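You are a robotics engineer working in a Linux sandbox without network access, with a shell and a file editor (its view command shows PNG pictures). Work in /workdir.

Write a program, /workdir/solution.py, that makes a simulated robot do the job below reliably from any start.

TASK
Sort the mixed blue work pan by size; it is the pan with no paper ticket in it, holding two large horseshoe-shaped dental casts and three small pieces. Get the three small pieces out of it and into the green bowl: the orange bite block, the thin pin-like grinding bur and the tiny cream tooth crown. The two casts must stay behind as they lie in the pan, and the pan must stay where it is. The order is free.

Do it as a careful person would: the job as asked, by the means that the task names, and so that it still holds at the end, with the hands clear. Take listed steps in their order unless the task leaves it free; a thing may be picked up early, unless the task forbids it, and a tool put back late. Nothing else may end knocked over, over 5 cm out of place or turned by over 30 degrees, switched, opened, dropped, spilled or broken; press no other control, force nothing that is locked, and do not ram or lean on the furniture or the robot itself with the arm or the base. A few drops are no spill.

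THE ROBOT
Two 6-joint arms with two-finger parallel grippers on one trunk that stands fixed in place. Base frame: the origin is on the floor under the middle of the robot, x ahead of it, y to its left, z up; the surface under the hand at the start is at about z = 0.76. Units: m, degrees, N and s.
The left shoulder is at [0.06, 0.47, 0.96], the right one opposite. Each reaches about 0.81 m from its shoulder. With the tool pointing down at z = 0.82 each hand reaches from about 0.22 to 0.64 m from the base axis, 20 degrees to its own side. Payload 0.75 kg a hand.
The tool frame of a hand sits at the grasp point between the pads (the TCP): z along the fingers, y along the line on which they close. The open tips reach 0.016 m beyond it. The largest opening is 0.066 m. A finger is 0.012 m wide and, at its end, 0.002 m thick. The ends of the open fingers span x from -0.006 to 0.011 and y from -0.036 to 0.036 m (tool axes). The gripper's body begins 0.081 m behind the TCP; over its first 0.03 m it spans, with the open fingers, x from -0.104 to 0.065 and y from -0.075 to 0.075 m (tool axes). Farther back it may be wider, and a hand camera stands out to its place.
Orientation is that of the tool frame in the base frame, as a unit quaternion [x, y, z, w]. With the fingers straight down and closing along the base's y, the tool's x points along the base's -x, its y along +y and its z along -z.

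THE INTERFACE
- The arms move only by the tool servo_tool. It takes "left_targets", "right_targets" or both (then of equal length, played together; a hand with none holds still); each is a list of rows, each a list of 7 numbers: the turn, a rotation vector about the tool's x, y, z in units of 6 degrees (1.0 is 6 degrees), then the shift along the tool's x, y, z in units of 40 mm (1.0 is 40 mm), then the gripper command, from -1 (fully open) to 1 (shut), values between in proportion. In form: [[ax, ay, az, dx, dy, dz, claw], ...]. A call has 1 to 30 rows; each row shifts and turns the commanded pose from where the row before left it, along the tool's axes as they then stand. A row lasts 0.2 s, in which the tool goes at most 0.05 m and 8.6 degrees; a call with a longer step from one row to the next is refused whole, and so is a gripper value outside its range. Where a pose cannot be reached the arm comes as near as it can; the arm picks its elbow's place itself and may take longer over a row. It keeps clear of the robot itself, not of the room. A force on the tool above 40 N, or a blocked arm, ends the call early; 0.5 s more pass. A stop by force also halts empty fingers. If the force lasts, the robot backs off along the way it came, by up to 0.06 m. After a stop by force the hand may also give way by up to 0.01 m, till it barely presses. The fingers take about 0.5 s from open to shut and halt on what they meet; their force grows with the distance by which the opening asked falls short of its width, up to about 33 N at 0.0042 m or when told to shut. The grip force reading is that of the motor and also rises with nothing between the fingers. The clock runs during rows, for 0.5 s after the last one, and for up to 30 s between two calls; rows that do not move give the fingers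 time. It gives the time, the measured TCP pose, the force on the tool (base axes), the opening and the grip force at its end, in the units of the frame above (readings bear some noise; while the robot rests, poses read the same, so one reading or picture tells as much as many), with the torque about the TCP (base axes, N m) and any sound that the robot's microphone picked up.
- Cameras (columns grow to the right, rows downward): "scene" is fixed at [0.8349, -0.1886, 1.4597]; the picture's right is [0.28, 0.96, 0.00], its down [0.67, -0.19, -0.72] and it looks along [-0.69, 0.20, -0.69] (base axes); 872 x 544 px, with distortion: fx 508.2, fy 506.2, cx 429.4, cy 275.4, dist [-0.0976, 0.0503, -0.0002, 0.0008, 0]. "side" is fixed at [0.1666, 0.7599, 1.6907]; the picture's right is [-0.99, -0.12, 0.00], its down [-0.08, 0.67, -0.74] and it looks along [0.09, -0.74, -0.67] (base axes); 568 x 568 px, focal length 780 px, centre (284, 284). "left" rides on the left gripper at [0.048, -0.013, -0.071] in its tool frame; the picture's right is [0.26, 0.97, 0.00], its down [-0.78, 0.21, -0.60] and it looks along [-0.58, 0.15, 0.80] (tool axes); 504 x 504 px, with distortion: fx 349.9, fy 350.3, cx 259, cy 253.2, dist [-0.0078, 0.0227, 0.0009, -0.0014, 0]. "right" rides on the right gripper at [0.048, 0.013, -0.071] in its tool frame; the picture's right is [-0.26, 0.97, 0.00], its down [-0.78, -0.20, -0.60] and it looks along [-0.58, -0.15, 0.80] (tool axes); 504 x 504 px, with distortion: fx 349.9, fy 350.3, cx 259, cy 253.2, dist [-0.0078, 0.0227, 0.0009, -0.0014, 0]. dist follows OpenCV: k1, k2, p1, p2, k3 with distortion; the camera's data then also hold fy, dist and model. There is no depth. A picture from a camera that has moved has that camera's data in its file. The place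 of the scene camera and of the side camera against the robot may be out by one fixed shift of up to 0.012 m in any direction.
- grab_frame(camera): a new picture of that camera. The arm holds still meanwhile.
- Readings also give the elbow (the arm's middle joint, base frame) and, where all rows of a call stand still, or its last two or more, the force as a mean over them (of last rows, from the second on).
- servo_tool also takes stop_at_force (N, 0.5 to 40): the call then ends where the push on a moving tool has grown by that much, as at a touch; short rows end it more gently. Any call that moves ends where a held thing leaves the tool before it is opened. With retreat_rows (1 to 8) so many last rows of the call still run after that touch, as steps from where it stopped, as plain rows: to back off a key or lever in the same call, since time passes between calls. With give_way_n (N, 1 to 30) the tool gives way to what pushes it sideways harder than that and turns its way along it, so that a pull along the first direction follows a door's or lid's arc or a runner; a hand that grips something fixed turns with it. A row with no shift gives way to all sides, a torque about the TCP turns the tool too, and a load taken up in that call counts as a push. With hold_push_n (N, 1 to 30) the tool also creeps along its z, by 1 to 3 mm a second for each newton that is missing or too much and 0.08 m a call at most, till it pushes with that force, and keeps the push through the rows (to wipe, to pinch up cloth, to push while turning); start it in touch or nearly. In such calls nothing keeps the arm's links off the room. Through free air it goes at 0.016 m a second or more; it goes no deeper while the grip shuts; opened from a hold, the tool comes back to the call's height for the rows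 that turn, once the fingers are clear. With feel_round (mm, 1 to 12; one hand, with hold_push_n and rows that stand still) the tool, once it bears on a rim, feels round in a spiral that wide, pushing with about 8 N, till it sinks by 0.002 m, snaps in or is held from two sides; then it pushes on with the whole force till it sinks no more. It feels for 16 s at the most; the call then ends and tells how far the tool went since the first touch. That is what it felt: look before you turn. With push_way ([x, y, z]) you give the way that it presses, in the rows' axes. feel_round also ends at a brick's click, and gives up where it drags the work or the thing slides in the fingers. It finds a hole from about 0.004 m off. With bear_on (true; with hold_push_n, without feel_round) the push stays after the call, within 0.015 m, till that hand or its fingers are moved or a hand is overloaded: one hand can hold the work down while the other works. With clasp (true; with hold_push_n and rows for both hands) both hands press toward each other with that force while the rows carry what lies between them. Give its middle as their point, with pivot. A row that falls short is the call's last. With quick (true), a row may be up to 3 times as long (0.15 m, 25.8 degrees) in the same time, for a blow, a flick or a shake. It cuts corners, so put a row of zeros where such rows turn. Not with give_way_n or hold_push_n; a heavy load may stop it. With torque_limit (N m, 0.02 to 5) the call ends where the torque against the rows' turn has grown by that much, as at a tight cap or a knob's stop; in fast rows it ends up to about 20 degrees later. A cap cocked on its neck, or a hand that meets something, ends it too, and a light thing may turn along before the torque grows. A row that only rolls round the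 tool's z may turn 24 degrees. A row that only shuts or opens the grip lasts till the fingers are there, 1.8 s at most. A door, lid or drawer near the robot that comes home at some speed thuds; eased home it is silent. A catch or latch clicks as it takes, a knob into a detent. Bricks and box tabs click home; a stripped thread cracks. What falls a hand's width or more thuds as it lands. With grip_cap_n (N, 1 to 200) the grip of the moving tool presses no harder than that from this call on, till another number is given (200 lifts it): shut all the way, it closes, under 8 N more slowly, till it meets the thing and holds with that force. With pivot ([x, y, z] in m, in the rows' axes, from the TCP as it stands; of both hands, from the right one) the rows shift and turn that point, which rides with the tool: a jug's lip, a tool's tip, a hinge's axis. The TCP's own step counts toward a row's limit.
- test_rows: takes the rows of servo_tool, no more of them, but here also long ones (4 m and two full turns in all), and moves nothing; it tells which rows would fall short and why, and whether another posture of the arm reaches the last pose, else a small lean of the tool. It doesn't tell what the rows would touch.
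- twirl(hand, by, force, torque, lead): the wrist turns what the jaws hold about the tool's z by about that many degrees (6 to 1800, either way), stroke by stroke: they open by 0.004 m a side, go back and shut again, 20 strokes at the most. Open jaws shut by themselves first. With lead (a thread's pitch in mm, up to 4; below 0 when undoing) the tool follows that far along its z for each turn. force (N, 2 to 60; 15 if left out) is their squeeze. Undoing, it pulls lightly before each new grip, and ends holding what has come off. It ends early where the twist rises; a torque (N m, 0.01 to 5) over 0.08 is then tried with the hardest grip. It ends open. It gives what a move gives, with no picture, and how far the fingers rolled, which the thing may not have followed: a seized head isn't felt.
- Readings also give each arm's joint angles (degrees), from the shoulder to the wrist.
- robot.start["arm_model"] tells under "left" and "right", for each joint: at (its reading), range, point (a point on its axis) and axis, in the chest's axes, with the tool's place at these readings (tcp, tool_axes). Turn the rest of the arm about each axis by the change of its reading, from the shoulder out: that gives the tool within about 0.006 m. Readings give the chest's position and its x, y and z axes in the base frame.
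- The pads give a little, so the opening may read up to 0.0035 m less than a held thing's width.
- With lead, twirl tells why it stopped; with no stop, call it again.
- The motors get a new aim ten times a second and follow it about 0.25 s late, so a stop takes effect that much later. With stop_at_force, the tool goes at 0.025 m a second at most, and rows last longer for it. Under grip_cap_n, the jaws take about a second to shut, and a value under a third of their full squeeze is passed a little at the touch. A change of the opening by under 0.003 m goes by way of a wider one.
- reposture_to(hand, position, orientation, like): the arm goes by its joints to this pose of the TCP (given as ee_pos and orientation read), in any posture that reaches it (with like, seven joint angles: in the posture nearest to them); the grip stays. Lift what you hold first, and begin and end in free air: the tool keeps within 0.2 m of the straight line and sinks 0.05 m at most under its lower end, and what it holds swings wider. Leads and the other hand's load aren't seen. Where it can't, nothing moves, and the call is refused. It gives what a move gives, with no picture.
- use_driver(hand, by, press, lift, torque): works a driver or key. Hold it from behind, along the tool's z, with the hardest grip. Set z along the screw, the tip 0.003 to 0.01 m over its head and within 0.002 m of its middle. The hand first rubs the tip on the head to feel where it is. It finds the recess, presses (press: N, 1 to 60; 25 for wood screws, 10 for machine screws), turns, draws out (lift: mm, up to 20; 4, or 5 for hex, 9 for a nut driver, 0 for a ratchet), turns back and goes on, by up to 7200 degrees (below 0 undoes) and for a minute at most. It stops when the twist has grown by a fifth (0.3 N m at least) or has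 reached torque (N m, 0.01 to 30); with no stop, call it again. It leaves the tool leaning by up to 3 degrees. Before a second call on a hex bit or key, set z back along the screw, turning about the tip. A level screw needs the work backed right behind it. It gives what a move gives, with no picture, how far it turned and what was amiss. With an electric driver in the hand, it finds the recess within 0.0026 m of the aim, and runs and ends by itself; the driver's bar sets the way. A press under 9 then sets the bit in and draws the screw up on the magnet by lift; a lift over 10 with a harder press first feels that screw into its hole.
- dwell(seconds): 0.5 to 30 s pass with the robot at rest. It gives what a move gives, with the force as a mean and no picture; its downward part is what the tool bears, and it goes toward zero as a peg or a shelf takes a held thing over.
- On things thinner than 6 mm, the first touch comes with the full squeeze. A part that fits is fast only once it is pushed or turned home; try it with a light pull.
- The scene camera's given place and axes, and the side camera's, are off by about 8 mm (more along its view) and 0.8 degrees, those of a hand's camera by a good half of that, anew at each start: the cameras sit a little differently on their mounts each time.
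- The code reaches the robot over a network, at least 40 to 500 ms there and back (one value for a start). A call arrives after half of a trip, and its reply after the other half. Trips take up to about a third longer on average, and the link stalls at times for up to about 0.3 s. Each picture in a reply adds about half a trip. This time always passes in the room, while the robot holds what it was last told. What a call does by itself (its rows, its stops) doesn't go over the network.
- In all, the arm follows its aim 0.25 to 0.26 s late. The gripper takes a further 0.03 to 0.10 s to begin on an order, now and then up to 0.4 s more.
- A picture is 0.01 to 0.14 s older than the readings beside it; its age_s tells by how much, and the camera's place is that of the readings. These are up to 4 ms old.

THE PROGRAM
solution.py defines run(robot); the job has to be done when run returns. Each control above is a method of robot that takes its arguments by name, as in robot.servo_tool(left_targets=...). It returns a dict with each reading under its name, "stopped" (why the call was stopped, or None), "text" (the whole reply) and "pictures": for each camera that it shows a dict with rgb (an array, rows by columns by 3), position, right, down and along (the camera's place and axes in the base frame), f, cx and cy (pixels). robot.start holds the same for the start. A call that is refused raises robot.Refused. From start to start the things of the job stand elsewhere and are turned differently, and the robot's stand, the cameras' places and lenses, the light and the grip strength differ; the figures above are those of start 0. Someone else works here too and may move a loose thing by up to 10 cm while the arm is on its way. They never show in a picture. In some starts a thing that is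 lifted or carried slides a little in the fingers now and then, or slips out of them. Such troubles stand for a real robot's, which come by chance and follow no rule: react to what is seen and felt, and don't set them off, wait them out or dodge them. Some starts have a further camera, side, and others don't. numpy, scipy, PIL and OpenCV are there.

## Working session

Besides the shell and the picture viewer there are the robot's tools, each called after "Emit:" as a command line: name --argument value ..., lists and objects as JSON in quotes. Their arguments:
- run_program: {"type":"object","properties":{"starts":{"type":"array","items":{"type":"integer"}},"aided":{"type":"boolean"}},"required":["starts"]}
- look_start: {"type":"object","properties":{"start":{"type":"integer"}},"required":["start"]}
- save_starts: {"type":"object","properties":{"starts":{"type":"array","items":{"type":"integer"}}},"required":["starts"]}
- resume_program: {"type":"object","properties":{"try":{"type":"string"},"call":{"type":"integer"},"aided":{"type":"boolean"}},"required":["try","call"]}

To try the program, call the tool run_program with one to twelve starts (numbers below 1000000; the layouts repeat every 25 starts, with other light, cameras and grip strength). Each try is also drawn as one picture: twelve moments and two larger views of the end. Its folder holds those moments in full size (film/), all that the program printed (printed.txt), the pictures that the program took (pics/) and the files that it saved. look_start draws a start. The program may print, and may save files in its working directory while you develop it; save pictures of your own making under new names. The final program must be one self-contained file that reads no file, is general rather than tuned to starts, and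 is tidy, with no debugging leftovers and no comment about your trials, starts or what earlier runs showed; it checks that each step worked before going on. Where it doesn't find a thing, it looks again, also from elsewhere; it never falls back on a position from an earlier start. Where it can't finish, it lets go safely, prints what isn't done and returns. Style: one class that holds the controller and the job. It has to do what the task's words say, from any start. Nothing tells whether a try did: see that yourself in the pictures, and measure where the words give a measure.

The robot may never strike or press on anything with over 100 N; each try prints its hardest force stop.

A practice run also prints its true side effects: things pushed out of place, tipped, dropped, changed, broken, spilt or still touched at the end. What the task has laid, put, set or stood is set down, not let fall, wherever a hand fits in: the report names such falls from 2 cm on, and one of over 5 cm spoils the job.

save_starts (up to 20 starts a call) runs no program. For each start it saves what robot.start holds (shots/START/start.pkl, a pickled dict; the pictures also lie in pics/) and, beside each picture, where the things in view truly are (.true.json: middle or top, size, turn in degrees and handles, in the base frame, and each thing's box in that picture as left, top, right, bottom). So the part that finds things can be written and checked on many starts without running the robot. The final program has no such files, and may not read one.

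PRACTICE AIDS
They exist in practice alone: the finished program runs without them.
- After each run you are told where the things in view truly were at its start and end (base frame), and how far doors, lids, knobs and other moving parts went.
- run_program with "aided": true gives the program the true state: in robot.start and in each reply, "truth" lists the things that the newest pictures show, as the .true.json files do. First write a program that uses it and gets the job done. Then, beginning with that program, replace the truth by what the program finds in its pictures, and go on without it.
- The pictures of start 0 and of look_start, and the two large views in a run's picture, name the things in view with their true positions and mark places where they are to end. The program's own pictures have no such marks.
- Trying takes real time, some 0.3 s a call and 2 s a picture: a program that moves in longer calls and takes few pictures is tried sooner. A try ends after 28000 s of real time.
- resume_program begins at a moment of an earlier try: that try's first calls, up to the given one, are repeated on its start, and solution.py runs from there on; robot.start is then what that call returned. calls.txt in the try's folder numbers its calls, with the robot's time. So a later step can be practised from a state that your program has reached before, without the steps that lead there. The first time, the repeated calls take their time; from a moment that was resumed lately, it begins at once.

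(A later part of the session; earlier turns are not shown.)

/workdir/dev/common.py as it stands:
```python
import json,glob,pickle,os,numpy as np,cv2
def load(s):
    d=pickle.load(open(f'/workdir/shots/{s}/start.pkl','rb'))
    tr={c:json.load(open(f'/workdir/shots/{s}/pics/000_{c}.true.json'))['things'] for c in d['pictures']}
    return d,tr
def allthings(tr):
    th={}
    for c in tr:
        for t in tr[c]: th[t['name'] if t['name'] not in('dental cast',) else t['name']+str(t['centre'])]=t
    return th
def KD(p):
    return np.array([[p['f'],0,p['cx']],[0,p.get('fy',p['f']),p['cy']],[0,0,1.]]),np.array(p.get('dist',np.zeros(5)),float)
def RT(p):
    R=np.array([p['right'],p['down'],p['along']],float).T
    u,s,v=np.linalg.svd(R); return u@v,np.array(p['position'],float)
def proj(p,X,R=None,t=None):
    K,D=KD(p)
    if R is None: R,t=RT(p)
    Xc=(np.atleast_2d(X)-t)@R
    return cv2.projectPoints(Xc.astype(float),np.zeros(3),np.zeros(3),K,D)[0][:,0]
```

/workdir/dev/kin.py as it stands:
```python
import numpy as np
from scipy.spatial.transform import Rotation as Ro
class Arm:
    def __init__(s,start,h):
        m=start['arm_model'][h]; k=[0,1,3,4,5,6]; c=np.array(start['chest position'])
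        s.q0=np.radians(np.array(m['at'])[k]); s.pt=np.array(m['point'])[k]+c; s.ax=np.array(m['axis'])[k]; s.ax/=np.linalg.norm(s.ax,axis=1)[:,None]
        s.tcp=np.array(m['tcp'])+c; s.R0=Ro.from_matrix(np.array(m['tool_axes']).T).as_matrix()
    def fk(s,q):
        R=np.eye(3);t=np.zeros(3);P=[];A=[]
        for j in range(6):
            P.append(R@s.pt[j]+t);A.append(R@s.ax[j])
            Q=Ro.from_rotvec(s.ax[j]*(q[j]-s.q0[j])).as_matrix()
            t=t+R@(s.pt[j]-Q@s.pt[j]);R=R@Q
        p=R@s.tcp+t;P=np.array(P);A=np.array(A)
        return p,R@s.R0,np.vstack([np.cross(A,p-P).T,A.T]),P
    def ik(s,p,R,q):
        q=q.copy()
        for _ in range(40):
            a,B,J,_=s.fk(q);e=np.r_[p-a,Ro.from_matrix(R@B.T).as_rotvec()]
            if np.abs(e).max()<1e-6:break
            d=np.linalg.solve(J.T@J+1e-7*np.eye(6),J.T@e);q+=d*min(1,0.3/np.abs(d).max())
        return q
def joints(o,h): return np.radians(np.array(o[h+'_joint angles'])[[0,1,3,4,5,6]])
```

```bash
cd /workdir; cat src/p3_det.py src/p4_move.py
```

```text
    # ---- The pieces ----

    def plan_view(self, view, thing, height):
        """The picture laid flat on a level over the floor of the pan or the bowl, with a map of
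        where that level is in view."""
        x, y = np.meshgrid(*(np.arange(-half, half, CELL) for half in PLAN_SIZE[thing]))
        points = np.dstack([x, y, 0 * x + height + FLOOR[thing]])
        camera = self.camera_pose(view, thing)
        eye, pixels = camera[:3, 3], project(view.picture, camera, points)
        shown = (sample(self.unhidden(view), pixels, 0) > 0.99) & (unit(points - eye) @ camera[:3, 2] > 0.6)
        if thing == "pan":
            limit = np.array([PAN_IN, PAN_FLOOR_END, 1])
            rays = (points.clip(-limit, limit) - eye).reshape(-1, 3)
            for half_width in (PAN_IN + 0.0005, PAN_RIM):
                shown &= pan_hit(eye, rays, half_width).reshape(x.shape) > 0.999
            shown &= sample(cv2.dilate(cv2.erode(view.green, disc(9)), disc(14)), pixels, 0) < 0.5
            inside = (abs(points) < limit).all(2)
        else:
            inside = np.hypot(x, y) < BOWL_RADII[1]
        rgb = cv2.remap(view.rgb, pixels.astype(np.float32), None, cv2.INTER_LINEAR,
                        borderMode=cv2.BORDER_REPLICATE)
        return SimpleNamespace(rgb=rgb, shown=shown, inside=inside, places=points[..., :2])

    @staticmethod
    def large_things(plan):
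        """A mask for each large patch on the pan's floor that is not blue and, unlike glare, has sharp edges."""
        red, _, blue = cv2.split(plan.rgb)
        around = cv2.morphologyEx(blue, cv2.MORPH_CLOSE, disc(20))
        grey = (red + 5) / (blue + 5)
        mask = (((red > 0.72 * blue) & (blue < 0.88 * around)) | (red > blue + 6)
                | (grey > cv2.morphologyEx(grey, cv2.MORPH_OPEN, disc(20)) + 0.3))
        mask = cv2.morphologyEx(mask.astype(np.uint8), cv2.MORPH_CLOSE, disc(3))
        cores = cv2.morphologyEx(mask * (plan.shown & plan.inside), cv2.MORPH_OPEN, disc(4))
        count, labels, stats, _ = cv2.connectedComponentsWithStats(cores)
        patches = [labels == i for i in range(1, count) if stats[i, cv2.CC_STAT_AREA] * CELL ** 2 > 3e-4]
        sharpness = cv2.morphologyEx(plan.rgb, cv2.MORPH_GRADIENT, disc(3)).max(2)
        edge = cv2.erode(cores, disc(1)) < cores
        return [patch for patch in patches if np.percentile(sharpness[patch & edge], 40) > 14]

    def beside_piece(self, name, x, y):
        """How far these places in the pan lie outside the piece's footprint."""
        spot, (length, width, _) = self.spots[name], PIECES[name].size
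        offset = (x - spot.place[0] + 1j * (y - spot.place[1])) * np.exp(-1j * spot.angle)
        return np.maximum(abs(offset.real) - length / 2, abs(offset.imag) - width / 2)

    def map_casts(self, view):
        """Add the large pale things in this view to the map of what the fingers must avoid."""
        plan = self.plan_view(view, "pan", CAST_HEIGHT / 2)
        if "bite block" in self.spots:
            plan.inside &= self.beside_piece("bite block", *cv2.split(plan.places)) > 0.006
        cast = np.zeros_like(plan.shown)
        for patch in self.large_things(plan):
            if np.median(warmth(plan.rgb[patch])) < 0.28:
                cast |= patch
        self.cast_votes = np.clip(self.cast_votes + 2.0 * cast - plan.shown, -0.5, 1.5) * plan.inside
        self.cast_distance = CELL * cv2.distanceTransform((self.cast_votes <= 0).astype(np.uint8), cv2.DIST_L2, 3)

    def outline_scores(self, name, thing, plans, angles):
        """For each angle and every second cell, how well the piece's outline stands out there.
        Its probes on the piece are to be paler and greyer than those on the floor beside them; the
        bur, which mirrors what is round it, may also show as a thin line of any colour."""
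        piece, layers = PIECES[name], []
        for plan in plans:
            red, green, blue = cv2.split(plan.rgb)
            own, other, share = (blue, (red + green) / 2, 0.7) if thing == "pan" else (green, red, 1.0)
            thin = abs(plan.rgb - cv2.medianBlur(plan.rgb.astype(np.uint8), 15)).max(2)
            cues = [share * other - own, 200 * (other + 5) / (own + 5), 1.5 * cv2.GaussianBlur(thin, (0, 0), 1.2)]
            layers.append(np.where(plan.shown, cues, np.nan))
        on_piece = np.min(layers, 0)[[0, 1, 2, 1]]
        on_floor = on_piece.copy()
        on_floor[3] = np.minimum(on_floor[3], 145)
        if thing == "pan" and name != "bite block":
            for patch in self.large_things(plans[-1]):
                on_floor[3, patch] = np.inf
        on_piece, on_floor = shifter(on_piece), shifter(on_floor)

        scores = np.zeros((len(angles), *plans[0].shown[::2, ::2].shape), np.float32)
        for score, angle in zip(scores, angles):
            for probe in piece.probes:
                on, *beside = (np.array(probe) @ frame((0, 0, angle))[:2, :2].T / CELL).round().astype(int)
                paler, greyer, thinner, grey_enough = on_piece(on) - reduce(np.maximum, map(on_floor, beside))
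                if name == "bur":
                    contrast = np.maximum(np.minimum(np.maximum(paler, greyer), grey_enough), thinner).clip(-5)
                else:
                    contrast = np.minimum(paler, grey_enough).clip(-5)
                score += np.where(np.isnan(contrast), 0.25, contrast / (abs(contrast) + 12))
        return scores / len(piece.probes)

    def candidates(self, view, name, thing):
        """The places in the pan or the bowl that look most like the piece: each with its angle,
        its merit and whether it also has the piece's own colour. Bright light bleaches the
        block, so the clearer its outline, the less colour is asked of it."""
        piece = PIECES[name]
        plans = [self.plan_view(view, thing, height) for height in piece.levels]
        angles = np.radians([0] if name == "crown" else np.arange(0, 180, 5))
        scores = self.outline_scores(name, thing, plans, angles)
        places, best = plans[0].places[::2, ::2], scores.max(0) * plans[0].inside[::2, ::2]
        found = []
        while best.max() > FAINT and len(found) < 8:
            merit = best.max()
            distance = norm(places - places[np.unravel_index(best.argmax(), best.shape)], axis=2)
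            best[distance < 0.008 + piece.size[0] / 3] = 0
            weights = (scores[:, distance < 0.008] - merit + 0.1).clip(0) ** 2
            place = weights.sum(0) @ places[distance < 0.008] / weights.sum()
            angle = np.angle(weights.sum(1) @ np.exp(2j * angles)) / 2
            points = place + np.array([probe[0] for probe in piece.probes]) @ frame((0, 0, angle))[:2, :2].T
            colours = sample(plans[-1].rgb, (points[None] + PLAN_SIZE[thing]) / CELL, 0)[0]
            red, green, blue = colours.T
            tinted = {"bur": (green - 0.4 * red - 0.6 * blue)[green > red + 10].max(initial=0) > 4,
                      "crown": np.median(warmth(colours)) < 0.35 and np.median(red - 0.6 * blue) > 0,
                      "bite block": np.median(1.5 * green - 0.5 * red - blue) > 250 * (0.73 - merit)}[name]
            found.append(SimpleNamespace(place=place, angle=angle, merit=merit, tinted=tinted, sure_at=place))
        return found

    def sight(self, view, name):
        """Note where the view shows the piece in the pan; False if it does not show it. Where the
        piece was last seen clearly a faint outline will do, elsewhere it must be beyond doubt."""
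        known, rated = self.spots.get(name), []
        for spot in self.candidates(view, name, "pan"):
            if known and norm(spot.place - known.sure_at) < 0.012:
                if spot.merit < PIECES[name].sure:
                    spot.angle, spot.sure_at = known.angle, known.sure_at
                rated.append((spot.merit + 0.2, spot))
            elif spot.tinted and spot.merit > PIECES[name].sure:
                rated.append((spot.merit, spot))
        if rated:
            self.spots[name] = max(rated, key=lambda pair: pair[0])[1]
        return bool(rated)

    # ---- Moving ----

    def send(self, hand, rows, **options):
        """Play the rows; returns why they were stopped, if they were."""
        claw = float(np.clip(1 - 2 * self.arms[hand].opening / FULL_OPENING, -1, 1))
        rows = [[float(value) for value in row] + [claw] for row in rows]
        for first in range(0, len(rows), 30):
            self.reading = self.robot.servo_tool(**{hand + "_targets": rows[first:first + 30]}, **options)
            if self.reading["stopped"]:
                return self.reading["stopped"]
        return None

    def rows_through(self, hand, commands):
        """The rows that take the commanded pose through these sets of joint angles."""
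        poses, rows = [self.forward(hand, joints)[0] for joints in commands], []
        for before, after in zip(poses, poses[1:]):
            change = inv(before) @ after
            turn, shift = turn_of(change), change[:3, 3]
            parts = 1 + int(max(norm(shift) / 0.045, np.degrees(norm(turn)) / 8))
            for i in range(parts):
                along = frame(turn * i / parts)[:3, :3].T @ shift
                rows.append(np.r_[np.degrees(turn) / 6, along / 0.04] / parts)
        return rows + [np.zeros(6)]

    def move(self, hand, *targets, step=0.02):
        """Lead the tips in straight lines through these poses; returns why it stopped, if it did.

        Friction holds each joint still within a band round its command, so the command of a joint
        that turns back first jumps across that band, which is learnt from how the moves end."""
        arm, error = self.arms[hand], self.state[STATE[hand + " arm"]]
        joints = self.read_joints(hand)
        here = self.tips(hand)
        to_tool = inv(here) @ self.forward(hand, joints + error)[0]
        slack, way = arm.slack, np.zeros(6)
        commands, run = [joints + SAG + slack], np.zeros(6)
        for target in targets:
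            turn, shift = turn_of(inv(here) @ target), target[:3, 3] - here[:3, 3]
            parts = 1 + int(max(norm(shift) / step, np.degrees(norm(turn)) / (300 * step)))
            for share in np.arange(1, parts + 1) / parts:
                pose = placed(here @ frame(turn * share), here[:3, 3] + share * shift)
                pose = self.leaned(hand, pose, MOST_STRETCH + 0.01)
                wanted = self.inverse(hand, pose @ to_tool, joints + error) - error
                moving = abs(wanted - joints) > np.radians(0.04)
                turning = moving & (np.sign(wanted - joints) != way)
                way = np.where(moving, np.sign(wanted - joints), way)
                run = np.where(turning, 0, run) + abs(wanted - joints)
                slack = np.where(moving, way * arm.band, slack)
                if turning.any() and share * parts < 1.5:
                    commands.append(joints + SAG + slack)
                joints = wanted
                commands.append(joints + SAG + slack)
            here = pose

        stopped = self.send(hand, self.rows_through(hand, commands))
        if stopped:
            arm.slack = -SAG
            return stopped
        short = joints - self.read_joints(hand)
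        lesson = short * (run > np.radians(0.15)) * (abs(short).max() < np.radians(3))
        arm.band = np.clip(arm.band + 0.15 * way * lesson, 0.7 * DEAD_BAND, DEAD_BAND + np.radians(0.3))
        arm.slack = slack + short - np.where(abs(lesson) > np.radians(0.8), 0.7, 0.35) * lesson
        return None

    def go(self, hand, *targets, step=0.02, within=0.004):
        """Move through the poses and correct until the tips are at the last one; True if they are.
        It gives up where the piece slips out or something is in the way."""
        for attempt in range(5):
            before = self.tips(hand)[:3, 3]
            stopped = self.move(hand, *targets, step=step)
            tips = self.tips(hand)[:3, 3]
            error = norm(tips - targets[-1][:3, 3])
            if not self.still_holds(hand) or (attempt and error > 0.012 and norm(tips - before) < 0.005):
                return False
            if stopped:
                ends = [target[:3, 3] for target in targets]
                detours = [norm(tips - a) + norm(b - tips) - norm(b - a) for a, b in zip(ends, ends[1:])]
                if detours and min(detours) < 0.01:
                    targets = targets[1 + int(np.argmin(detours)):]
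                step = min(step, 0.01)
            elif error < within:
                return True
            else:
                targets = targets[-1:]
        return error < 2 * within

    def creep(self, hand, sideways, down, slack):
        """A small, exact step in which the shoulder takes the tips down and the wrist takes them
        sideways. The commands first go to the given places within the joints' friction bands."""
        arm, joints = self.arms[hand], self.read_joints(hand)
        tool, jacobian = self.forward(hand, joints + self.state[STATE[hand + " arm"]])
        effect = jacobian[:3] + np.cross(jacobian[3:].T, tool[:3, :3] @ TIP).T
        change = np.zeros(6)
        change[1] = -down / effect[2, 1]
        change[3:5] = np.linalg.solve(effect[:2, 3:5], sideways - effect[:2, 1] * change[1])
        commands = [joints + SAG + arm.slack, joints + change + SAG + slack]
        stopped = self.send(hand, self.rows_through(hand, commands))
        arm.slack = -SAG if stopped else slack + joints + change - self.read_joints(hand)
        return stopped

    def lower(self, hand, target, beyond=0.0):
        """Creep down to the target, or that much beyond it; True if the tips met something first."""
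        arm = self.arms[hand]
        slack = np.r_[0, 0.85 * arm.band[1], 0, arm.slack[3:]]
        held_back, free_force = 0.0, None
        for count in range(30):
            tips = self.tips(hand)[:3, 3]
            sideways, height = target[:2, 3] - tips[:2], tips[2] - target[2, 3]
            step = min(max(0.6 * (height - 0.002), 0.0015), height + beyond)
            if count < 3 and norm(sideways) > 0.0015 + 0.2 * max(height, 0):
                step = 0.0
            elif step < 0.0007:
                return False
            if self.creep(hand, 0.7 * sideways * (held_back < 0.0015), step, slack):
                return True
            slack = arm.slack.copy()
            sunk, force = tips[2] - self.tips(hand)[2, 3], self.reading[hand + "_ft_force"][2]
            held_back = max(0.0, held_back + step - sunk)
            if sunk > 0.0007 or free_force is None:
                held_back, free_force = min(held_back, 0.001), max(force, 3.0)
            elif held_back > 0.007 or (held_back > 0.002 and force > free_force + 3):
                return True
        return False

    def grip(self, hand, opening, force=200):
        """Set the fingers and wait for them; returns the opening that they read."""
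        self.arms[hand].opening = opening
        self.send(hand, [np.zeros(6)] * (5 if opening == 0 else 3), grip_cap_n=force)
        return self.reading[hand + "_grip_width"]

    # ---- Choosing poses ----

    @staticmethod
    def gripper_points(hand, opening):
        """Points on the lower faces of the gripper, counted from the point between its tips, and on
        the line from there to its camera. The first twelve are the corners of the tips."""
        points = [(x * (0.005 + 0.025 * up) + 0.004 * (1 - up), side * (opening / 2 + 0.002 * out + 0.04 * up * out),
                   TIP[2] - 0.096 * up)
                  for up in np.linspace(0, 1, 13) for x in (-1, 0, 1) for side in (-1, 1) for out in (0, 1)]
        camera = np.array([0.048, 0.013 if hand == "right" else -0.013, -0.071])
        points += list(np.linspace(TIP, camera, 8)[3:])
        points += product((0.042, 0.052, 0.062), camera[1] + np.array([-0.014, 0, 0.014]), (-0.062, -0.081))
        points += product(np.linspace(-0.03, 0.03, 5), np.linspace(-0.075, 0.075, 11), [-0.081])
        points += product(np.linspace(-0.104, -0.04, 6), np.linspace(-0.04, 0.04, 5), [-0.085])
        return np.array(points) - TIP

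    def clearance(self, points, name):
        """The distance of each point from the pan's walls, the bowl's wall and the casts. The other
        pieces count too, but as they may be brushed, with some millimetres added."""
        def distance(beside, above):
            return np.hypot(beside.clip(0), above.clip(0)) + np.maximum(beside, above).clip(None, 0)

        x, y, z = np.moveaxis(apply(inv(self.frame_of("pan", self.state)), points), -1, 0)
        wall = np.maximum(abs(x) - PAN_IN, abs(y) - PAN_FLOOR_END)
        nearest = distance(np.maximum(-wall, wall - 0.007), z - pan_wall_height(y))
        if self.cast_distance is not None:
            rows, columns = self.cast_distance.shape
            beside = self.cast_distance[((y + PLAN_SIZE["pan"][1]) / CELL).astype(int).clip(0, rows - 1),
                                        ((x + PLAN_SIZE["pan"][0]) / CELL).astype(int).clip(0, columns - 1)]
            nearest = np.minimum(nearest, distance(np.where(wall < 0, beside, 1), z - CAST_HEIGHT))
        for other in self.spots.keys() - {name}:
            above = z - PAN_FLOOR - PIECES[other].size[2] - 0.005
            nearest = np.minimum(nearest, 0.005 + distance(self.beside_piece(other, x, y), above))
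        x, y, z = np.moveaxis(apply(inv(self.frame_of("bowl", self.state)), points), -1, 0)
        radius = np.hypot(x, y)
        beside = np.maximum(np.interp(z, BOWL_HEIGHTS, BOWL_RADII) - radius, radius - BOWL_RIM)
        return np.minimum(nearest, distance(beside, z - BOWL_HEIGHT))

    def room(self, hand, name, poses, opening):
        """How far the gripper stays from everything else, at a pose of the tips or at several."""
        points = self.gripper_points(hand, opening) @ np.swapaxes(poses[..., :3, :3], -1, -2)
        return self.clearance(points + poses[..., None, :3, 3], name).min(-1)

    @staticmethod
    def leaning_poses(yaws, yaw_costs, roll):
        """Poses at these yaws with all leans, and for each a cost that favours an upright tool."""
        turn, pitch, lean = np.array(list(product(range(len(yaws)), range(-35, 36, 5), range(-6, 7)))).T
        angles = np.c_[np.asarray(yaws)[turn], np.radians(pitch), np.radians(lean * roll / 2)]
        poses = np.tile(np.eye(4), (len(turn), 1, 1))
        poses[:, :3, :3] = Rotation.from_euler("ZYX", angles).as_matrix() @ DOWN[:3, :3]
        return poses, np.asarray(yaw_costs)[turn] + (pitch / 16) ** 2 + (lean / 2) ** 2

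    def best_pose(self, hand, name, poses, costs, opening, ample):
        """Of the poses, the one that best keeps the arm bent and ample room round the gripper, and
        its cost; the cost is infinite if none will do."""
        twist, stretch = abs(self.twist(hand, poses)), self.stretch(hand, poses)
        costs = costs + (twist / 1.8) ** 2 + ((stretch - EASY_STRETCH).clip(0) / 0.03) ** 2
        costs[(stretch > MOST_STRETCH) | (twist > np.radians(155))] = np.inf
        order, pose, cost = np.argsort(costs), poses[0], np.inf
        for few in np.array_split(order, len(order) // 500 + 1):
            if costs[few[0]] >= min(cost, 20):
                break
            room = self.room(hand, name, poses[few], opening)
            totals = np.where(room < LEAST_ROOM, np.inf, costs[few] + ((ample - room).clip(0) / 0.0035) ** 2)
            if totals.min() < cost:
                pose, cost = poses[few[totals.argmin()]], totals.min()
        return pose, cost

    def straddling(self, name, hand, poses, opening, slide):
        """The poses, or one, moved to where the open fingers straddle the piece."""
        piece, poses = PIECES[name], poses.copy()
        middle = apply(self.frame_of("pan", self.state), (*self.spots[name].place, PAN_FLOOR + piece.size[2] / 2))
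        lowest = (poses[..., 2, :3] @ self.gripper_points(hand, opening)[:12].T).min(-1)
        along = (np.maximum(piece.tips, 0.2 * piece.tips - lowest) - piece.size[2] / 2) / poses[..., 2, 2]
        poses[..., :3, 3] = middle + poses[..., :3, 2] * along[..., None] + slide * unit(poses[..., :3, 0] * (1, 1, 0))
        return poses

    def plan_grasp(self, name, hand):
        """The cheapest way for this hand to take the piece; its cost is infinite if there is none.
        Each try that has failed makes grasps like it dearer."""
        best = SimpleNamespace(cost=np.inf)
        for way, shift in product(PIECES[name].ways, (0, -1, 1, -2, 2)):
            if name not in self.spots or way.cost + shift ** 2 >= best.cost:
                continue
            if way.skew is None:
                yaws, costs = self.state[2] + np.radians(np.arange(0, 360, 15)), np.zeros(24)
            else:
                skews = np.tile(np.linspace(-3, 3, 9), 2)
                yaws = self.state[2] + self.spots[name].angle + np.radians(
                    way.angle + way.skew * skews + np.repeat([0, 180], 9))
                costs = skews ** 2
            for yaw in self.arms[hand].missed[name]:
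                costs += 3 * (abs(wrapped(yaws - yaw)) < 0.4)
            poses, costs = self.leaning_poses(yaws, costs + way.cost + shift ** 2, way.roll)
            poses = self.straddling(name, hand, poses, way.opening, shift * way.slide)
            pose, cost = self.best_pose(hand, name, poses, costs, way.opening, 0.013)
            if cost < best.cost:
                best = SimpleNamespace(cost=cost, pose=pose, opening=way.opening, slide=shift * way.slide,
                                       angle=self.state[2] + self.spots[name].angle)
        return best

    def grasp_pose(self, name, hand, grasp):
        """The planned grasp, at the place where the piece was last seen."""
        return self.straddling(name, hand, grasp.pose, grasp.opening, grasp.slide)

    def still_suits(self, name, hand, grasp):
        """False if the piece has since been seen to lie so that the planned grasp will not do."""
        pose, turn = self.grasp_pose(name, hand, grasp), self.state[2] + self.spots[name].angle - grasp.angle
        return (norm(pose[:2, 3] - grasp.pose[:2, 3]) < 0.025 and abs(wrapped(2 * turn)) < np.radians(24)
                and self.room(hand, name, pose, grasp.opening) > 0)

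    def release_pose(self, name, hand):
        """The pose in which the held piece is just over the bowl's floor, or over what lies there;
        None if the hand cannot get there."""
        bowl, load, tips = self.frame_of("bowl", self.state), self.arms[hand].load, self.tips(hand)
        opening = self.reading[hand + "_grip_width"] + RELEASE_GAP
        support = BOWL_FLOOR + max([PIECES[other].size[2] for other in self.delivered], default=0)
        turns = np.array([0, -0.4, 0.4, -0.8, 0.8, -1.6, 1.6])
        poses, costs = self.leaning_poses(self.yaw_of(tips) + turns, 2 * turns ** 2, 5)
        poses, costs = poses[costs < 6], costs[costs < 6]
        shifts = np.array(list(product(*[(0, -0.005, 0.005, -0.01, 0.01)] * 2, (0, 0.004, 0.009, 0.015, 0.024))))
        costs = (costs[:, None] + ((shifts / (0.012, 0.012, 0.005)) ** 2).sum(1)).ravel()
        poses, shifts = np.repeat(poses, len(shifts), 0), np.tile(shifts, (len(poses), 1))

        turned = np.vstack([load, self.gripper_points(hand, opening)[:12]]) @ np.swapaxes(poses[:, :3, :3], 1, 2)
        shifts[:, :2] -= turned[:, :len(load), :2].mean(1)
        under = np.interp(norm(turned[..., :2] + shifts[:, None, :2], axis=2), BOWL_RADII, BOWL_HEIGHTS)
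        shifts[:, 2] += (np.maximum(under, support) - turned[..., 2]).max(1) + 0.001
        poses[:, :3, 3] = apply(bowl, shifts)
        pose, cost = self.best_pose(hand, name, poses, costs, opening, 0.009)
        return pose if np.isfinite(cost) else None

    @staticmethod
    def yaw_of(pose):
        return np.arctan2(-pose[..., 1, 0], -pose[..., 0, 0])

    def twist(self, hand, pose):
        """How far the wrist is turned at a pose, or at several, from facing away from the shoulder."""
        outwards = pose[..., :2, 3] - self.arms[hand].shoulder[:2]
        return wrapped(self.yaw_of(pose) - np.arctan2(outwards[..., 1], outwards[..., 0]))

    def turning_to(self, hand, target):
        """Poses that lead to the target, turning the way that does not wind up the wrist."""
        here = self.tips(hand)
        turn = self.twist(hand, target) - self.twist(hand, here)
        if abs(turn) < 2:
            return [target]
        halfway = frame((0, 0, self.yaw_of(here) + turn / 2)) @ DOWN
        return [self.aloft(hand, (here[:3, 3] + target[:3, 3]) / 2, halfway), target]

    def upright(self, pose):
        return frame((0, 0, self.yaw_of(pose))) @ DOWN

    def aloft(self, hand, position, like):
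        """A pose in free air, turned like the given one but leaned as far as the reach asks, and
        with no part of the gripper under the position's height."""
        pose = self.leaned(hand, placed(like, position), (EASY_STRETCH + MOST_STRETCH) / 2)
        return raised(pose, -(self.gripper_points(hand, self.arms[hand].opening) @ pose[2, :3]).min())

    def reaches(self, hand, position, like):
        """True if the hand gets to this position in free air with no more than a moderate lean."""
        return self.aloft(hand, position, like)[2, 2] < -np.cos(MOST_LEAN)

    def over_bowl(self, height):
        return apply(self.frame_of("bowl", self.state), (0, 0, height))

    def gate(self, near):
        """The point over the pan's middle part through which to go to or from a place in it."""
        pan = self.frame_of("pan", self.state)
        x, y, _ = apply(inv(pan), near)
        return apply(pan, (np.clip(x, -0.015, 0.015), np.clip(y, -0.04, 0.03), CARRY_HEIGHT))

    def facing_pan(self, hand):
        """Upright, with the hand's camera looking across the pan and away from the shoulder."""
        pan = self.frame_of("pan", self.state)
        behind = apply(inv(pan), self.arms[hand].shoulder)[0] < 0
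        return pan @ frame((0, 0, 0 if behind else np.pi)) @ DOWN
```

```bash
cd /workdir; cat dev/cover.py dev/hook.py dev/hook_slip.py dev/rep.py dev/bowls.py dev/ed.py; ls runs
```

```text
import sys; sys.path.insert(0,'dev')
from rep import *
import itertools
RUNS={'A':'016_start58','B':'016_start61','C':'016_start62','D':'016_start59','E':'016_start60'}
def cover(j,h,vp,pic):
    t,x,y=vp; pan,facing=j.frame_of('pan',j.state),j.facing_pan(h); pos,like=apply(pan,(0,y,CARRY_HEIGHT))-x*facing[:3,0],frame((0,0,t))@facing
    if not j.reaches(h,pos,like): return None
    pose=j.aloft(h,pos,like)
    if abs(j.twist(h,pose))>np.radians(150): return None
    v=SimpleNamespace(camera=h,picture=pic,blue=np.zeros((504,504),np.float32),green=np.zeros((504,504),np.float32),rgb=np.zeros((504,504,3),np.float32),opening=.066)
    cam=pose@frame(shift=-TIP)@j.arms[h].mount; J=PanSorter.__new__(PanSorter); J.__dict__=dict(j.__dict__)
    J.camera_pose=lambda view,thing=None,state=None: j.arms[h].mount if thing=='tool' else inv(pan)@cam
    p=J.plan_view(v,'pan',.002); ok=cv2.erode((p.shown|~p.inside).astype(np.uint8),disc(24))>0
    return (ok&p.inside)[::8,::8],p.inside[::8,::8]
if __name__=='__main__':
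    ims=[]
    for L,run in RUNS.items():
        j,log=load(run); j.state=log[20]['state'].copy(); row=[]
        for h in HANDS:
            pic=j.robot.start['pictures'][h]; C=[cover(j,h,vp,pic) for vp in VIEWPOINTS]; C=[c for c in C if c]
            if not C: row.append(np.zeros((85,43))); continue
            n=sum(c[0].astype(int) for c in C); row.append(np.where(C[0][1],np.minimum(n,3)*60+60*(n>0),30)); print(L,h,len(C),'covered %.2f'%((n>0).sum()/C[0][1].sum()))
        ims+=row
    cv2.imwrite('dev/m1.png',cv2.resize(np.hstack(ims)[::-1].astype(np.uint8),None,fx=4,fy=4,interpolation=0))


# ======== development hooks (not in the final program) ========
import pickle, time, traceback
USE_TRUTH = False
np.set_printoptions(precision=1, suppress=True, linewidth=200, floatmode='fixed', sign=' ')
class Spy:
    def __init__(s, r): s.r = r; s.start = r.start; s.Refused = r.Refused; s.log = []; s.truth = {}; s.job = None; s.note(r.start); s.lines = []
    def note(s, o):
        for t in o.get('truth') or []: s.truth[t['name']] = t
    def __getattr__(s, name):
        def call(**kw):
            o = getattr(s.r, name)(**kw); s.note(o); j = s.job
            e = {k: v for k, v in o.items() if k != 'pictures'}
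            if o.get('pictures'): e['pictures'] = {c: dict(p, rgb=cv2.imencode('.png', p['rgb'])[1]) for c, p in o['pictures'].items()}
            s.log.append(dict(call=name, kw=kw, o=e, stack=[f.name for f in traceback.extract_stack() if hasattr(PanSorter, f.name)], state=j.state.copy(), cov=j.covariance.copy(), holds={h: a.holds for h, a in j.arms.items()}, delivered=list(j.delivered)))
            if o.get('stopped'): j.say('STOP', o['stopped'][:160])
            if 'sound' in o.get('text', '').lower(): j.say('SOUND', [l for l in o['text'].split('\n') if 'sound' in l.lower()])
            return o
        return call
NAMES = {'bite block': 'bite block', 'bur': 'grinding bur', 'crown': 'porcelain crown'}
class Dev(PanSorter):
    def say(s, *a): s.robot.lines.append(f"{len(s.robot.log):3d} {s.reading['time_s']:5.1f} " + ' '.join(map(str, a)))
    def true_spot(s, name):
        T = s.robot.truth
        if NAMES[name] not in T or 'blue work pan' not in T: return None
        P = T['blue work pan']; Tp = frame((0, 0, np.radians(P['yaw'])), (*P['centre'][:2], TABLE)); t = T[NAMES[name]]
        return SimpleNamespace(place=apply(inv(Tp), t['centre'])[:2], angle=np.radians(t['yaw'] - P['yaw'] + (90 if name == 'bur' else 0)), whole=True, z=t['centre'][2])
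    def move(s, hand, *targets, **kw):
        r = super().move(hand, *targets, **kw); a = s.arms[hand]; t = s.tips(hand)
        s.say('  mv', hand[0], s.robot.log[-1]['stack'][-4:-1][0] if 0 else '/'.join(n for n in s.robot.log[-1]['stack'] if n not in ('run', 'sort', 'transfer', 'move', 'send')), 'z%.1f' % ((t[2, 3] - TABLE) * 1e3), 'err', (t[:3, 3] - targets[-1][:3, 3]) * 1e3, 'rot%.1f' % np.degrees(norm(turn_of(inv(t) @ targets[-1]))), 'F', np.round(s.reading[hand + '_ft_force']).astype(int), 'w', s.reading[hand + '_grip_width'])
        s.robot.log[-1].update(target=targets[-1], band=a.band.copy(), slack=a.slack.copy())
        return r
    def creep(s, hand, sideways, down, slack):
        t0 = s.tips(hand); r = super().creep(hand, sideways, down, slack); t = s.tips(hand)
        s.say('  cr', hand[0], 'z%.1f' % ((t[2, 3] - TABLE) * 1e3), 'ask', np.r_[sideways, -down] * 1e3, 'got', (t[:3, 3] - t0[:3, 3]) * 1e3, 'F', np.round(s.reading[hand + '_ft_force']).astype(int), 'w', s.reading[hand + '_grip_width'])
        return r
    def look(s, hand):
        v = super().look(hand); s.say('  look', {k: (int(a), b) for k, (a, b) in v.support.items()}); 
        [e for e in s.robot.log if e['kw'].get('camera') == hand][-1].update(after=s.state.copy(), reading={k: x for k, x in s.reading.items() if k != 'pictures'})
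        return v
    def locate(s, thing, views):
        old = s.state[STATE[thing]].copy(); t0 = time.process_time(); r = super().locate(thing, views)
        if old.any(): s.say('  locate', thing, r, (s.state[STATE[thing]] - old) * 1e3, 'cpu %.1f' % (time.process_time() - t0))
        if old.any() and (s.state[STATE[thing]] != old).any(): s.say('MOVED False', thing, (s.state[STATE[thing]] - old) * 1e3)
        return r
    def sight(s, view, name):
        r = super().sight(view, name); t = s.true_spot(name)
        s.say('  sight', name, r, r and s.spots[name].place * 1e3, r and 'm%.2f' % s.spots[name].merit, 'err', r and t and (s.spots[name].place - t.place) * 1e3)
        if USE_TRUTH and t and (not r or norm(s.spots[name].place - t.place) > .006) and abs(t.place[0]) < PAN_IN:
            s.say('TRUTH USED', name); s.spots[name] = t; r = True
        return r
    def plan_grasp(s, name, hand):
        g = super().plan_grasp(name, hand)
        if g.cost < 1e9: s.say('  plan', name, hand, g.opening, g.slide, Rotation.from_matrix(g.pose[:3, :3] @ DOWN[:3, :3]).as_euler('ZYX', degrees=True).round(), 'cost %.1f room %.0f st %.3f' % (g.cost, s.room(hand, name, g.pose, g.opening) * 1e3, s.stretch(hand, g.pose)))
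        return g
def traced(name):
    def f(s, *a, **k):
        r = getattr(PanSorter, name)(s, *a, **k); s.say(name.upper(), *[x for x in a if isinstance(x, (str, float)) or isinstance(x, list) and x and isinstance(x[0], str)], '->', r, s.reading[a[0] + '_grip_force'] if name == 'grip' else ''); return r
    setattr(Dev, name, f)
for _n in ('survey_bench', 'put_back', 'find_bench', 'pick', 'put', 'in_bowl', 'line_up', 'search_pan', 'lower', 'grip', 'bring'): traced(_n)
def run(robot):
    spy = Spy(robot); job = Dev(spy); spy.job = job
    try: job.run()
    except Exception: print(traceback.format_exc()[-900:])
    finally:
        open('trace.txt', 'w').write('\n'.join(spy.lines) + '\n')
        start = dict(robot.start, pictures={c: dict(p, rgb=cv2.imencode('.png', p['rgb'])[1]) for c, p in robot.start['pictures'].items()})
        pickle.dump(dict(start=start, log=spy.log), open('log.pkl', 'wb'))
        print('t', job.reading['time_s'], 'calls', len(spy.log), [l[10:70] for l in spy.lines if 'False' in l and l[10] != ' ' and 'LOWER' not in l or 'STOP' in l or 'TRUTH' in l or 'SOUND' in l if 'PICK' not in l][:9])

# ---- practice: let each piece go once on its way, as if it had slipped out ----
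def send(s, hand, rows, **kw):
    st = [f.name for f in traceback.extract_stack()]; a = s.arms[hand]
    rng = s.__dict__.setdefault('srng', np.random.default_rng(int(abs(s.robot.start['left_ee_pos'][0]) * 1e4) + 1)); done = s.__dict__.setdefault('dropped', {})
    if a.holds and a.holds not in done: done[a.holds] = 'pick' if rng.random() < .2 else 'put'
    if a.holds and done[a.holds] in st and 'move' in st and len(rows) > 3:
        done[a.holds] = None; k = int(rng.integers(2, len(rows) - 1))
        PanSorter.send(s, hand, rows[:k]); w = s.reading[hand + '_grip_width']; t = s.tips(hand)[:3, 3]
        a.opening = w + .008; PanSorter.send(s, hand, [rows[k]] ); a.opening = 0; PanSorter.send(s, hand, [np.zeros(6)] * 5)
        s.say('FAKESLIP False', a.holds, apply(inv(s.frame_of('pan', s.state)), t) * 1e3)
        return PanSorter.send(s, hand, rows[k + 1:])
    return PanSorter.send(s, hand, rows, **kw)
Dev.send = send
import pickle,sys,numpy as np,cv2,importlib
sys.path.insert(0,'/workdir/dev')
import core
from core import *
def dec(P): return {c:dict(p,rgb=cv2.imdecode(p['rgb'],1)) for c,p in P.items()}
def load(run):
    d=pickle.load(open(f'/workdir/runs/{run}/log.pkl','rb')); st=dict(d['start'],pictures=dec(d['start']['pictures']))
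    return PanSorter(SimpleNamespace(start=st,Refused=RuntimeError)),d['log']
def joints_log(run):
    j,log=load(run); cmd={h:j.read_pose(h) for h in HANDS}; prev={h:j.read_joints(h) for h in HANDS}; pc=dict(prev); out=[]
    for i,e in enumerate(log):
        if e['call']!='servo_tool': continue
        h='left' if 'left_targets' in e['kw'] else 'right'; j.reading=e['o']; j.state=e['state']
        for r in e['kw'][h+'_targets']: cmd[h]=cmd[h]@frame(np.radians(6*np.array(r[:3])),.04*np.array(r[3:6]))
        q0=j.read_joints(h); q=j.inverse(h,j.read_pose(h),q0); qc=j.inverse(h,cmd[h],q); J=j.forward(h,q)[1]
        tau=J.T@np.r_[e['o'][h+'_ft_force'],e['o'][h+'_wrist_torque']]
        out.append(dict(i=i+1,h=h,q=q,q0=q0,lag=qc-q,lag0=qc-q0,dq=q-prev[h],dc=qc-pc[h],tau=tau,J=J,stack=e['stack'],tips=j.tips(h),n=len(e['kw'][h+'_targets']),o=e['o'],e=e)); prev[h]=q; pc[h]=qc
    return out
NAMES = {'bite block': 'bite block', 'bur': 'grinding bur', 'crown': 'porcelain crown'}
def views(run):
    """yields (job, index, view, truth spots, entry) for each hand-camera look"""
    j,log=load(run); T={}
    for t in j.robot.start.get('truth') or []: T[t['name']]=t
    for i,e in enumerate(log):
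        for t in e['o'].get('truth') or []: T[t['name']]=t
        if 'after' in e:
            h=e['kw']['camera']; j.reading=e['reading']; j.state=e['after']; j.covariance=e['cov']; j.delivered=e['delivered']; j.arms[h].holds=e['holds'][h]
            v=j.make_view(h,dec(e['o']['pictures'])[h]); S={}
            for thing,nm in (('pan','blue work pan'),('bowl','green mixing bowl')):
                if nm not in T: continue
                P=T[nm]; Tp=frame((0,0,np.radians(P['yaw']) if thing=='pan' else 0),(*P['centre'][:2],TABLE))
                for n,m in NAMES.items():
                    if m in T:
                        p=apply(inv(Tp),T[m]['centre'])
                        if (thing=='pan' and abs(p[0])<PAN_IN and abs(p[1])<.165 and p[2]<.02) or (thing=='bowl' and norm(p[:2])<.05 and p[2]<.04):
                            S[thing,n]=SimpleNamespace(place=p[:2],z=p[2],angle=np.radians(T[m].get('yaw',0)-(P['yaw'] if thing=='pan' else 0)+(90 if n=='bur' else 0)))
            yield j,i+1,v,S,e
def crop(plan,place,r=.03,s=2):
    im=plan.rgb[...,::-1].copy(); im[~plan.shown]=im[~plan.shown]*.4+(0,0,60); c=(place-plan.places[0,0])/CELL; n=int(2*r/CELL)
    return cv2.resize(cv2.getRectSubPix(im.astype(np.uint8),(n,n),(float(c[0]),float(c[1]))),None,fx=s,fy=s)
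# bowls.py prefix: the in-bowl looks of each run, laid flat
import sys; sys.path.insert(0,'dev')
from rep import *
import glob,os
cols=[]
for r in sorted(glob.glob(f'runs/{sys.argv[1]}*')):
    run=os.path.basename(r); ims=[]
    for j,i,v,S,e in views(run):
        if 'in_bowl' in e['stack']:
            im=np.ascontiguousarray(crop(j.plan_view(v,'bowl',.004),np.zeros(2),.045,1)); cv2.putText(im,f'{run[9:]}#{i}',(2,14),0,.5,(255,255,255),1); ims.append(im)
    ims=ims[-3:]; cols.append(np.vstack(ims+[ims[0]*0]*(3-len(ims))))
cv2.imwrite('dev/m1.png',np.hstack(cols))
def sub(f,a,b,n=1):
    s=open(f).read(); assert s.count(a)>=1,('missing',a[:60]); assert n!=1 or s.count(a)==1,('multi',a[:60]); open(f,'w').write(s.replace(a,b))
def cut(f,a,b,new):
    """replace from marker a up to (not including) marker b (None = end)"""
    s=open(f).read(); i=s.index(a); j=len(s) if b is None else s.index(b,i+1); open(f,'w').write(s[:i]+new+s[j:])
003_start1
004_start2
004_start26
004_start5
005_start1
006_start0
006_start2
006_start4
006_start5
007_start5
008_start5
009_start10
009_start3
009_start5
010_start10
010_start6
010_start7
010_start8
011_start11
011_start12
011_start6
011_start8
011_start9
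012_start11
012_start13
012_start17
013_start14
013_start15
013_start16
013_start27
014_start28
014_start29
014_start30
014_start32
015_start51
015_start52
015_start53
015_start54
015_start55
015_start56
016_start53
016_start57
016_start58
016_start59
016_start60
016_start61
016_start62
016_start63
016_start64
016_start65
017_start66
017_start67
017_start68
017_start76
017_start77
```

```bash
cd /workdir; cat dev/lampchk.py; cat dev/hook_move.py | head -40; cat dev/hook_shuffle.py | head -60; cat dev/cfg.py
```

```text
"""min clearance between arm and lamp shade over the logged moves (interpolating the commanded rows)"""
import sys,pickle; sys.path.insert(0,'dev')
import numpy as np
from common import load,allthings
from kin import Arm,joints
from lamp import *
from scipy.spatial.transform import Rotation as Ro
for run in sys.argv[1:]:
    run=run.split('/')[-1]
    d=pickle.load(open(f'runs/{run}/log.pkl','rb')); st=int(run.split('start')[1])%25
    th=allthings(load(st)[1]); LP=lamp_points(np.array(th['lamp head']['centre']),np.radians(th['blue work pan']['yaw']))
    A={h:Arm(d['start'],h) for h in('left','right')}; q={h:joints(d['start'],h) for h in A}; best={}
    for i,e in enumerate(d['log']):
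        if e['call']!='servo_tool': continue
        h='left' if 'left_targets' in e['kw'] else 'right'; qq=q[h]; p,R,_,_=A[h].fk(qq); c=1
        rows=e['kw'][h+'_targets']
        for k,r in enumerate(rows):
            p=p+R@(np.array(r[3:6])*.04); R=R@Ro.from_rotvec(np.radians(6*np.array(r[:3]))).as_matrix()
            if k%3==2: qq=A[h].ik(p,R,qq); c=min(c,arm_clear(A[h],qq,LP))
        q[h]=joints(e['o'],h); c=min(c,arm_clear(A[h],q[h],LP))
        tag=[t for t in e['stack'] if t in('park','bring','search_pan','pick','put','in_bowl','find_bench')]; tag=h[0]+':'+(tag[-1] if tag else '-')
        if c<best.get(tag,(9,))[0]: best[tag]=(c,i+1)
    print(run,{k:(round(v[0]*1e3),v[1]) for k,v in best.items() if v[0]<.06})

# ---- practice: pretend that the bowl or the pan was moved, by shifting the estimate just before a look from above ----
_look = Dev.look
def look(s, hand):
    st = [f.name for f in traceback.extract_stack()]; rng = s.__dict__.setdefault('mrng', np.random.default_rng(int(abs(s.robot.start['left_ee_pos'][0]) * 1e4)))
    high = s.tips(hand)[2, 3] > TABLE + .095
    if high and s.cast_distance is not None and rng.random() < .3 and s.__dict__.get('cool', 0) <= 0:
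        thing = 'bowl' if 'put' in st else 'pan' if rng.random() < .7 else 'bowl'
        a = rng.uniform(0, 2 * np.pi); d = rng.uniform(.025, .1) * np.array([np.cos(a), np.sin(a)])
        s.state = s.state.copy(); old = s.state[STATE[thing][:2]].copy(); s.state[STATE[thing][:2]] += d; s.cool = 3
        v = _look(s, hand); s.say('FAKE', thing, d * 1e3, [n for n in st if n in ('put', 'line_up', 'search_pan', 'bring')], 'left', (s.state[STATE[thing][:2]] - old) * 1e3); return v
    s.cool = s.__dict__.get('cool', 0) - 1
    return _look(s, hand)
Dev.look = look

# ---- practice harness: pick a piece and put it back elsewhere in the pan, again and again ----
def h_put(s, name, hand, place, dyaw):
    arm = s.arms[hand]; like = s.tips(hand); pan = s.frame_of('pan', s.state); op = s.reading[hand + '_grip_width'] + .008
    poses, costs = s.leaning_poses(s.yaw_of(like) + dyaw + np.radians(np.arange(0, 360, 30)), 3 * wrapped(np.radians(np.arange(0, 360, 30))) ** 2, 3)
    pts = np.vstack([arm.load, s.gripper_points(hand, op)[:12]])
    for share in (1, .93, .85, .7, .5, .2, 0):
        p = np.array([0, .05]) * (1 - share) + share * np.array(place)
        poses[:, :3, 3] = apply(pan, (*p, PAN_FLOOR + .001)); poses[:, 2, 3] -= (poses[:, 2, :3] @ pts.T).min(1)
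        ok = s.clearance(arm.load @ np.swapaxes(poses[:, :3, :3], 1, 2) + poses[:, None, :3, 3], name).min(1) > .004
        pose, cost = s.best_pose(hand, name, poses, np.where(ok, costs, np.inf), op, .008)
        if cost < 14: break
    s.go(hand, s.aloft(hand, s.gate(like[:3, 3]), like), within=.008)
    s.fly_to(hand, s.gate(pose[:3, 3]), pose)
    if not s.still_holds(hand): return False
    s.go(hand, backed(pose, .04), raised(pose, .012), step=.015)
    if not s.still_holds(hand): return False
    s.lower(hand, pose); arm.holds = None; s.grip(hand, op); s.go(hand, backed(pose, .03), step=.01, within=.008)
    return True
def h_sort(s):
    rng = np.random.default_rng(int(abs(s.reading['left_ee_pos'][0]) * 1e4) + SEED); R = s.results = []
    s.find_bench(); gate = placed(DOWN, s.gate(s.over_bowl(0)))
    s.bring(min(HANDS, key=lambda hand: s.stretch(hand, gate))); fails = 0
    for k in range(CYCLES):
        name = WHICH[k % len(WHICH)]; s.variant = k % VARIANTS
        if fails >= 4: break
        fails += 1
        if not s.search_pan(s.working_hand, name): R.append(f'{name[:2]}:unseen'); continue
        grasps = {hand: s.plan_grasp(name, hand) for hand in HANDS}
        hand = min(HANDS, key=lambda hand: grasps[hand].cost + 4 * (hand != s.working_hand))
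        if not np.isfinite(grasps[hand].cost): R.append(f'{name[:2]}:noplan'); continue
        if hand != s.working_hand: s.bring(hand); s.search_pan(hand, name); grasps[hand] = s.plan_grasp(name, hand)
        at = s.spots[name].place * 1e3; g = grasps[hand]; p0 = np.array(s.robot.truth['blue work pan']['centre']); n0 = len(s.robot.log)
        ok = s.pick(name, hand, g); w = s.reading[hand + '_grip_width']; s.robot.grab_frame(camera='scene') if TRUTHPIC else 0
        d = norm(np.array(s.robot.truth['blue work pan']['centre']) - p0) * 1e3
        res = 'F' if not ok else 'ok' if s.still_holds(hand) and h_put(s, name, hand, PLACE(name, rng), rng.uniform(-1, 1) * YAW) else 'LOST'
        s.arms[hand].holds = None; fails *= res != 'ok'
        R.append(f"{name[:2]}{s.variant}{hand[0]}c{g.cost:.0f}({at[0]:.0f},{at[1]:.0f}):{res}" + (f'@{n0}' if res != 'ok' else '') + (f' pan{d:.0f}' if d > 4.5 else ''))
        s.say('RESULT', R[-1])
Dev.sort = h_sort
_run = run
def run(robot):
    _run(robot); print(' '.join(Dev.last.results))
_init = Dev.__init__
def _i(s, r): _init(s, r); Dev.last = s
Dev.__init__ = _i
SEED=1; CYCLES=18; WHICH=['bite block','crown','bur']; VARIANTS=1; TRUTHPIC=False; YAW=.15
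def PLACE(name,rng):
    s=rng.choice([-1,1])
    if name=='bite block': return (s*rng.uniform(.04,.058),rng.uniform(-.005,.03))
    if name=='crown': return (s*rng.uniform(.05,.066),rng.uniform(.08,.14)) if rng.random()<.6 else (rng.uniform(-.05,.05),rng.uniform(.135,.152))
    return (s*rng.uniform(.04,.058),rng.uniform(.06,.11)) if rng.random()<.7 else (rng.uniform(-.04,.04),rng.uniform(.125,.15))
```

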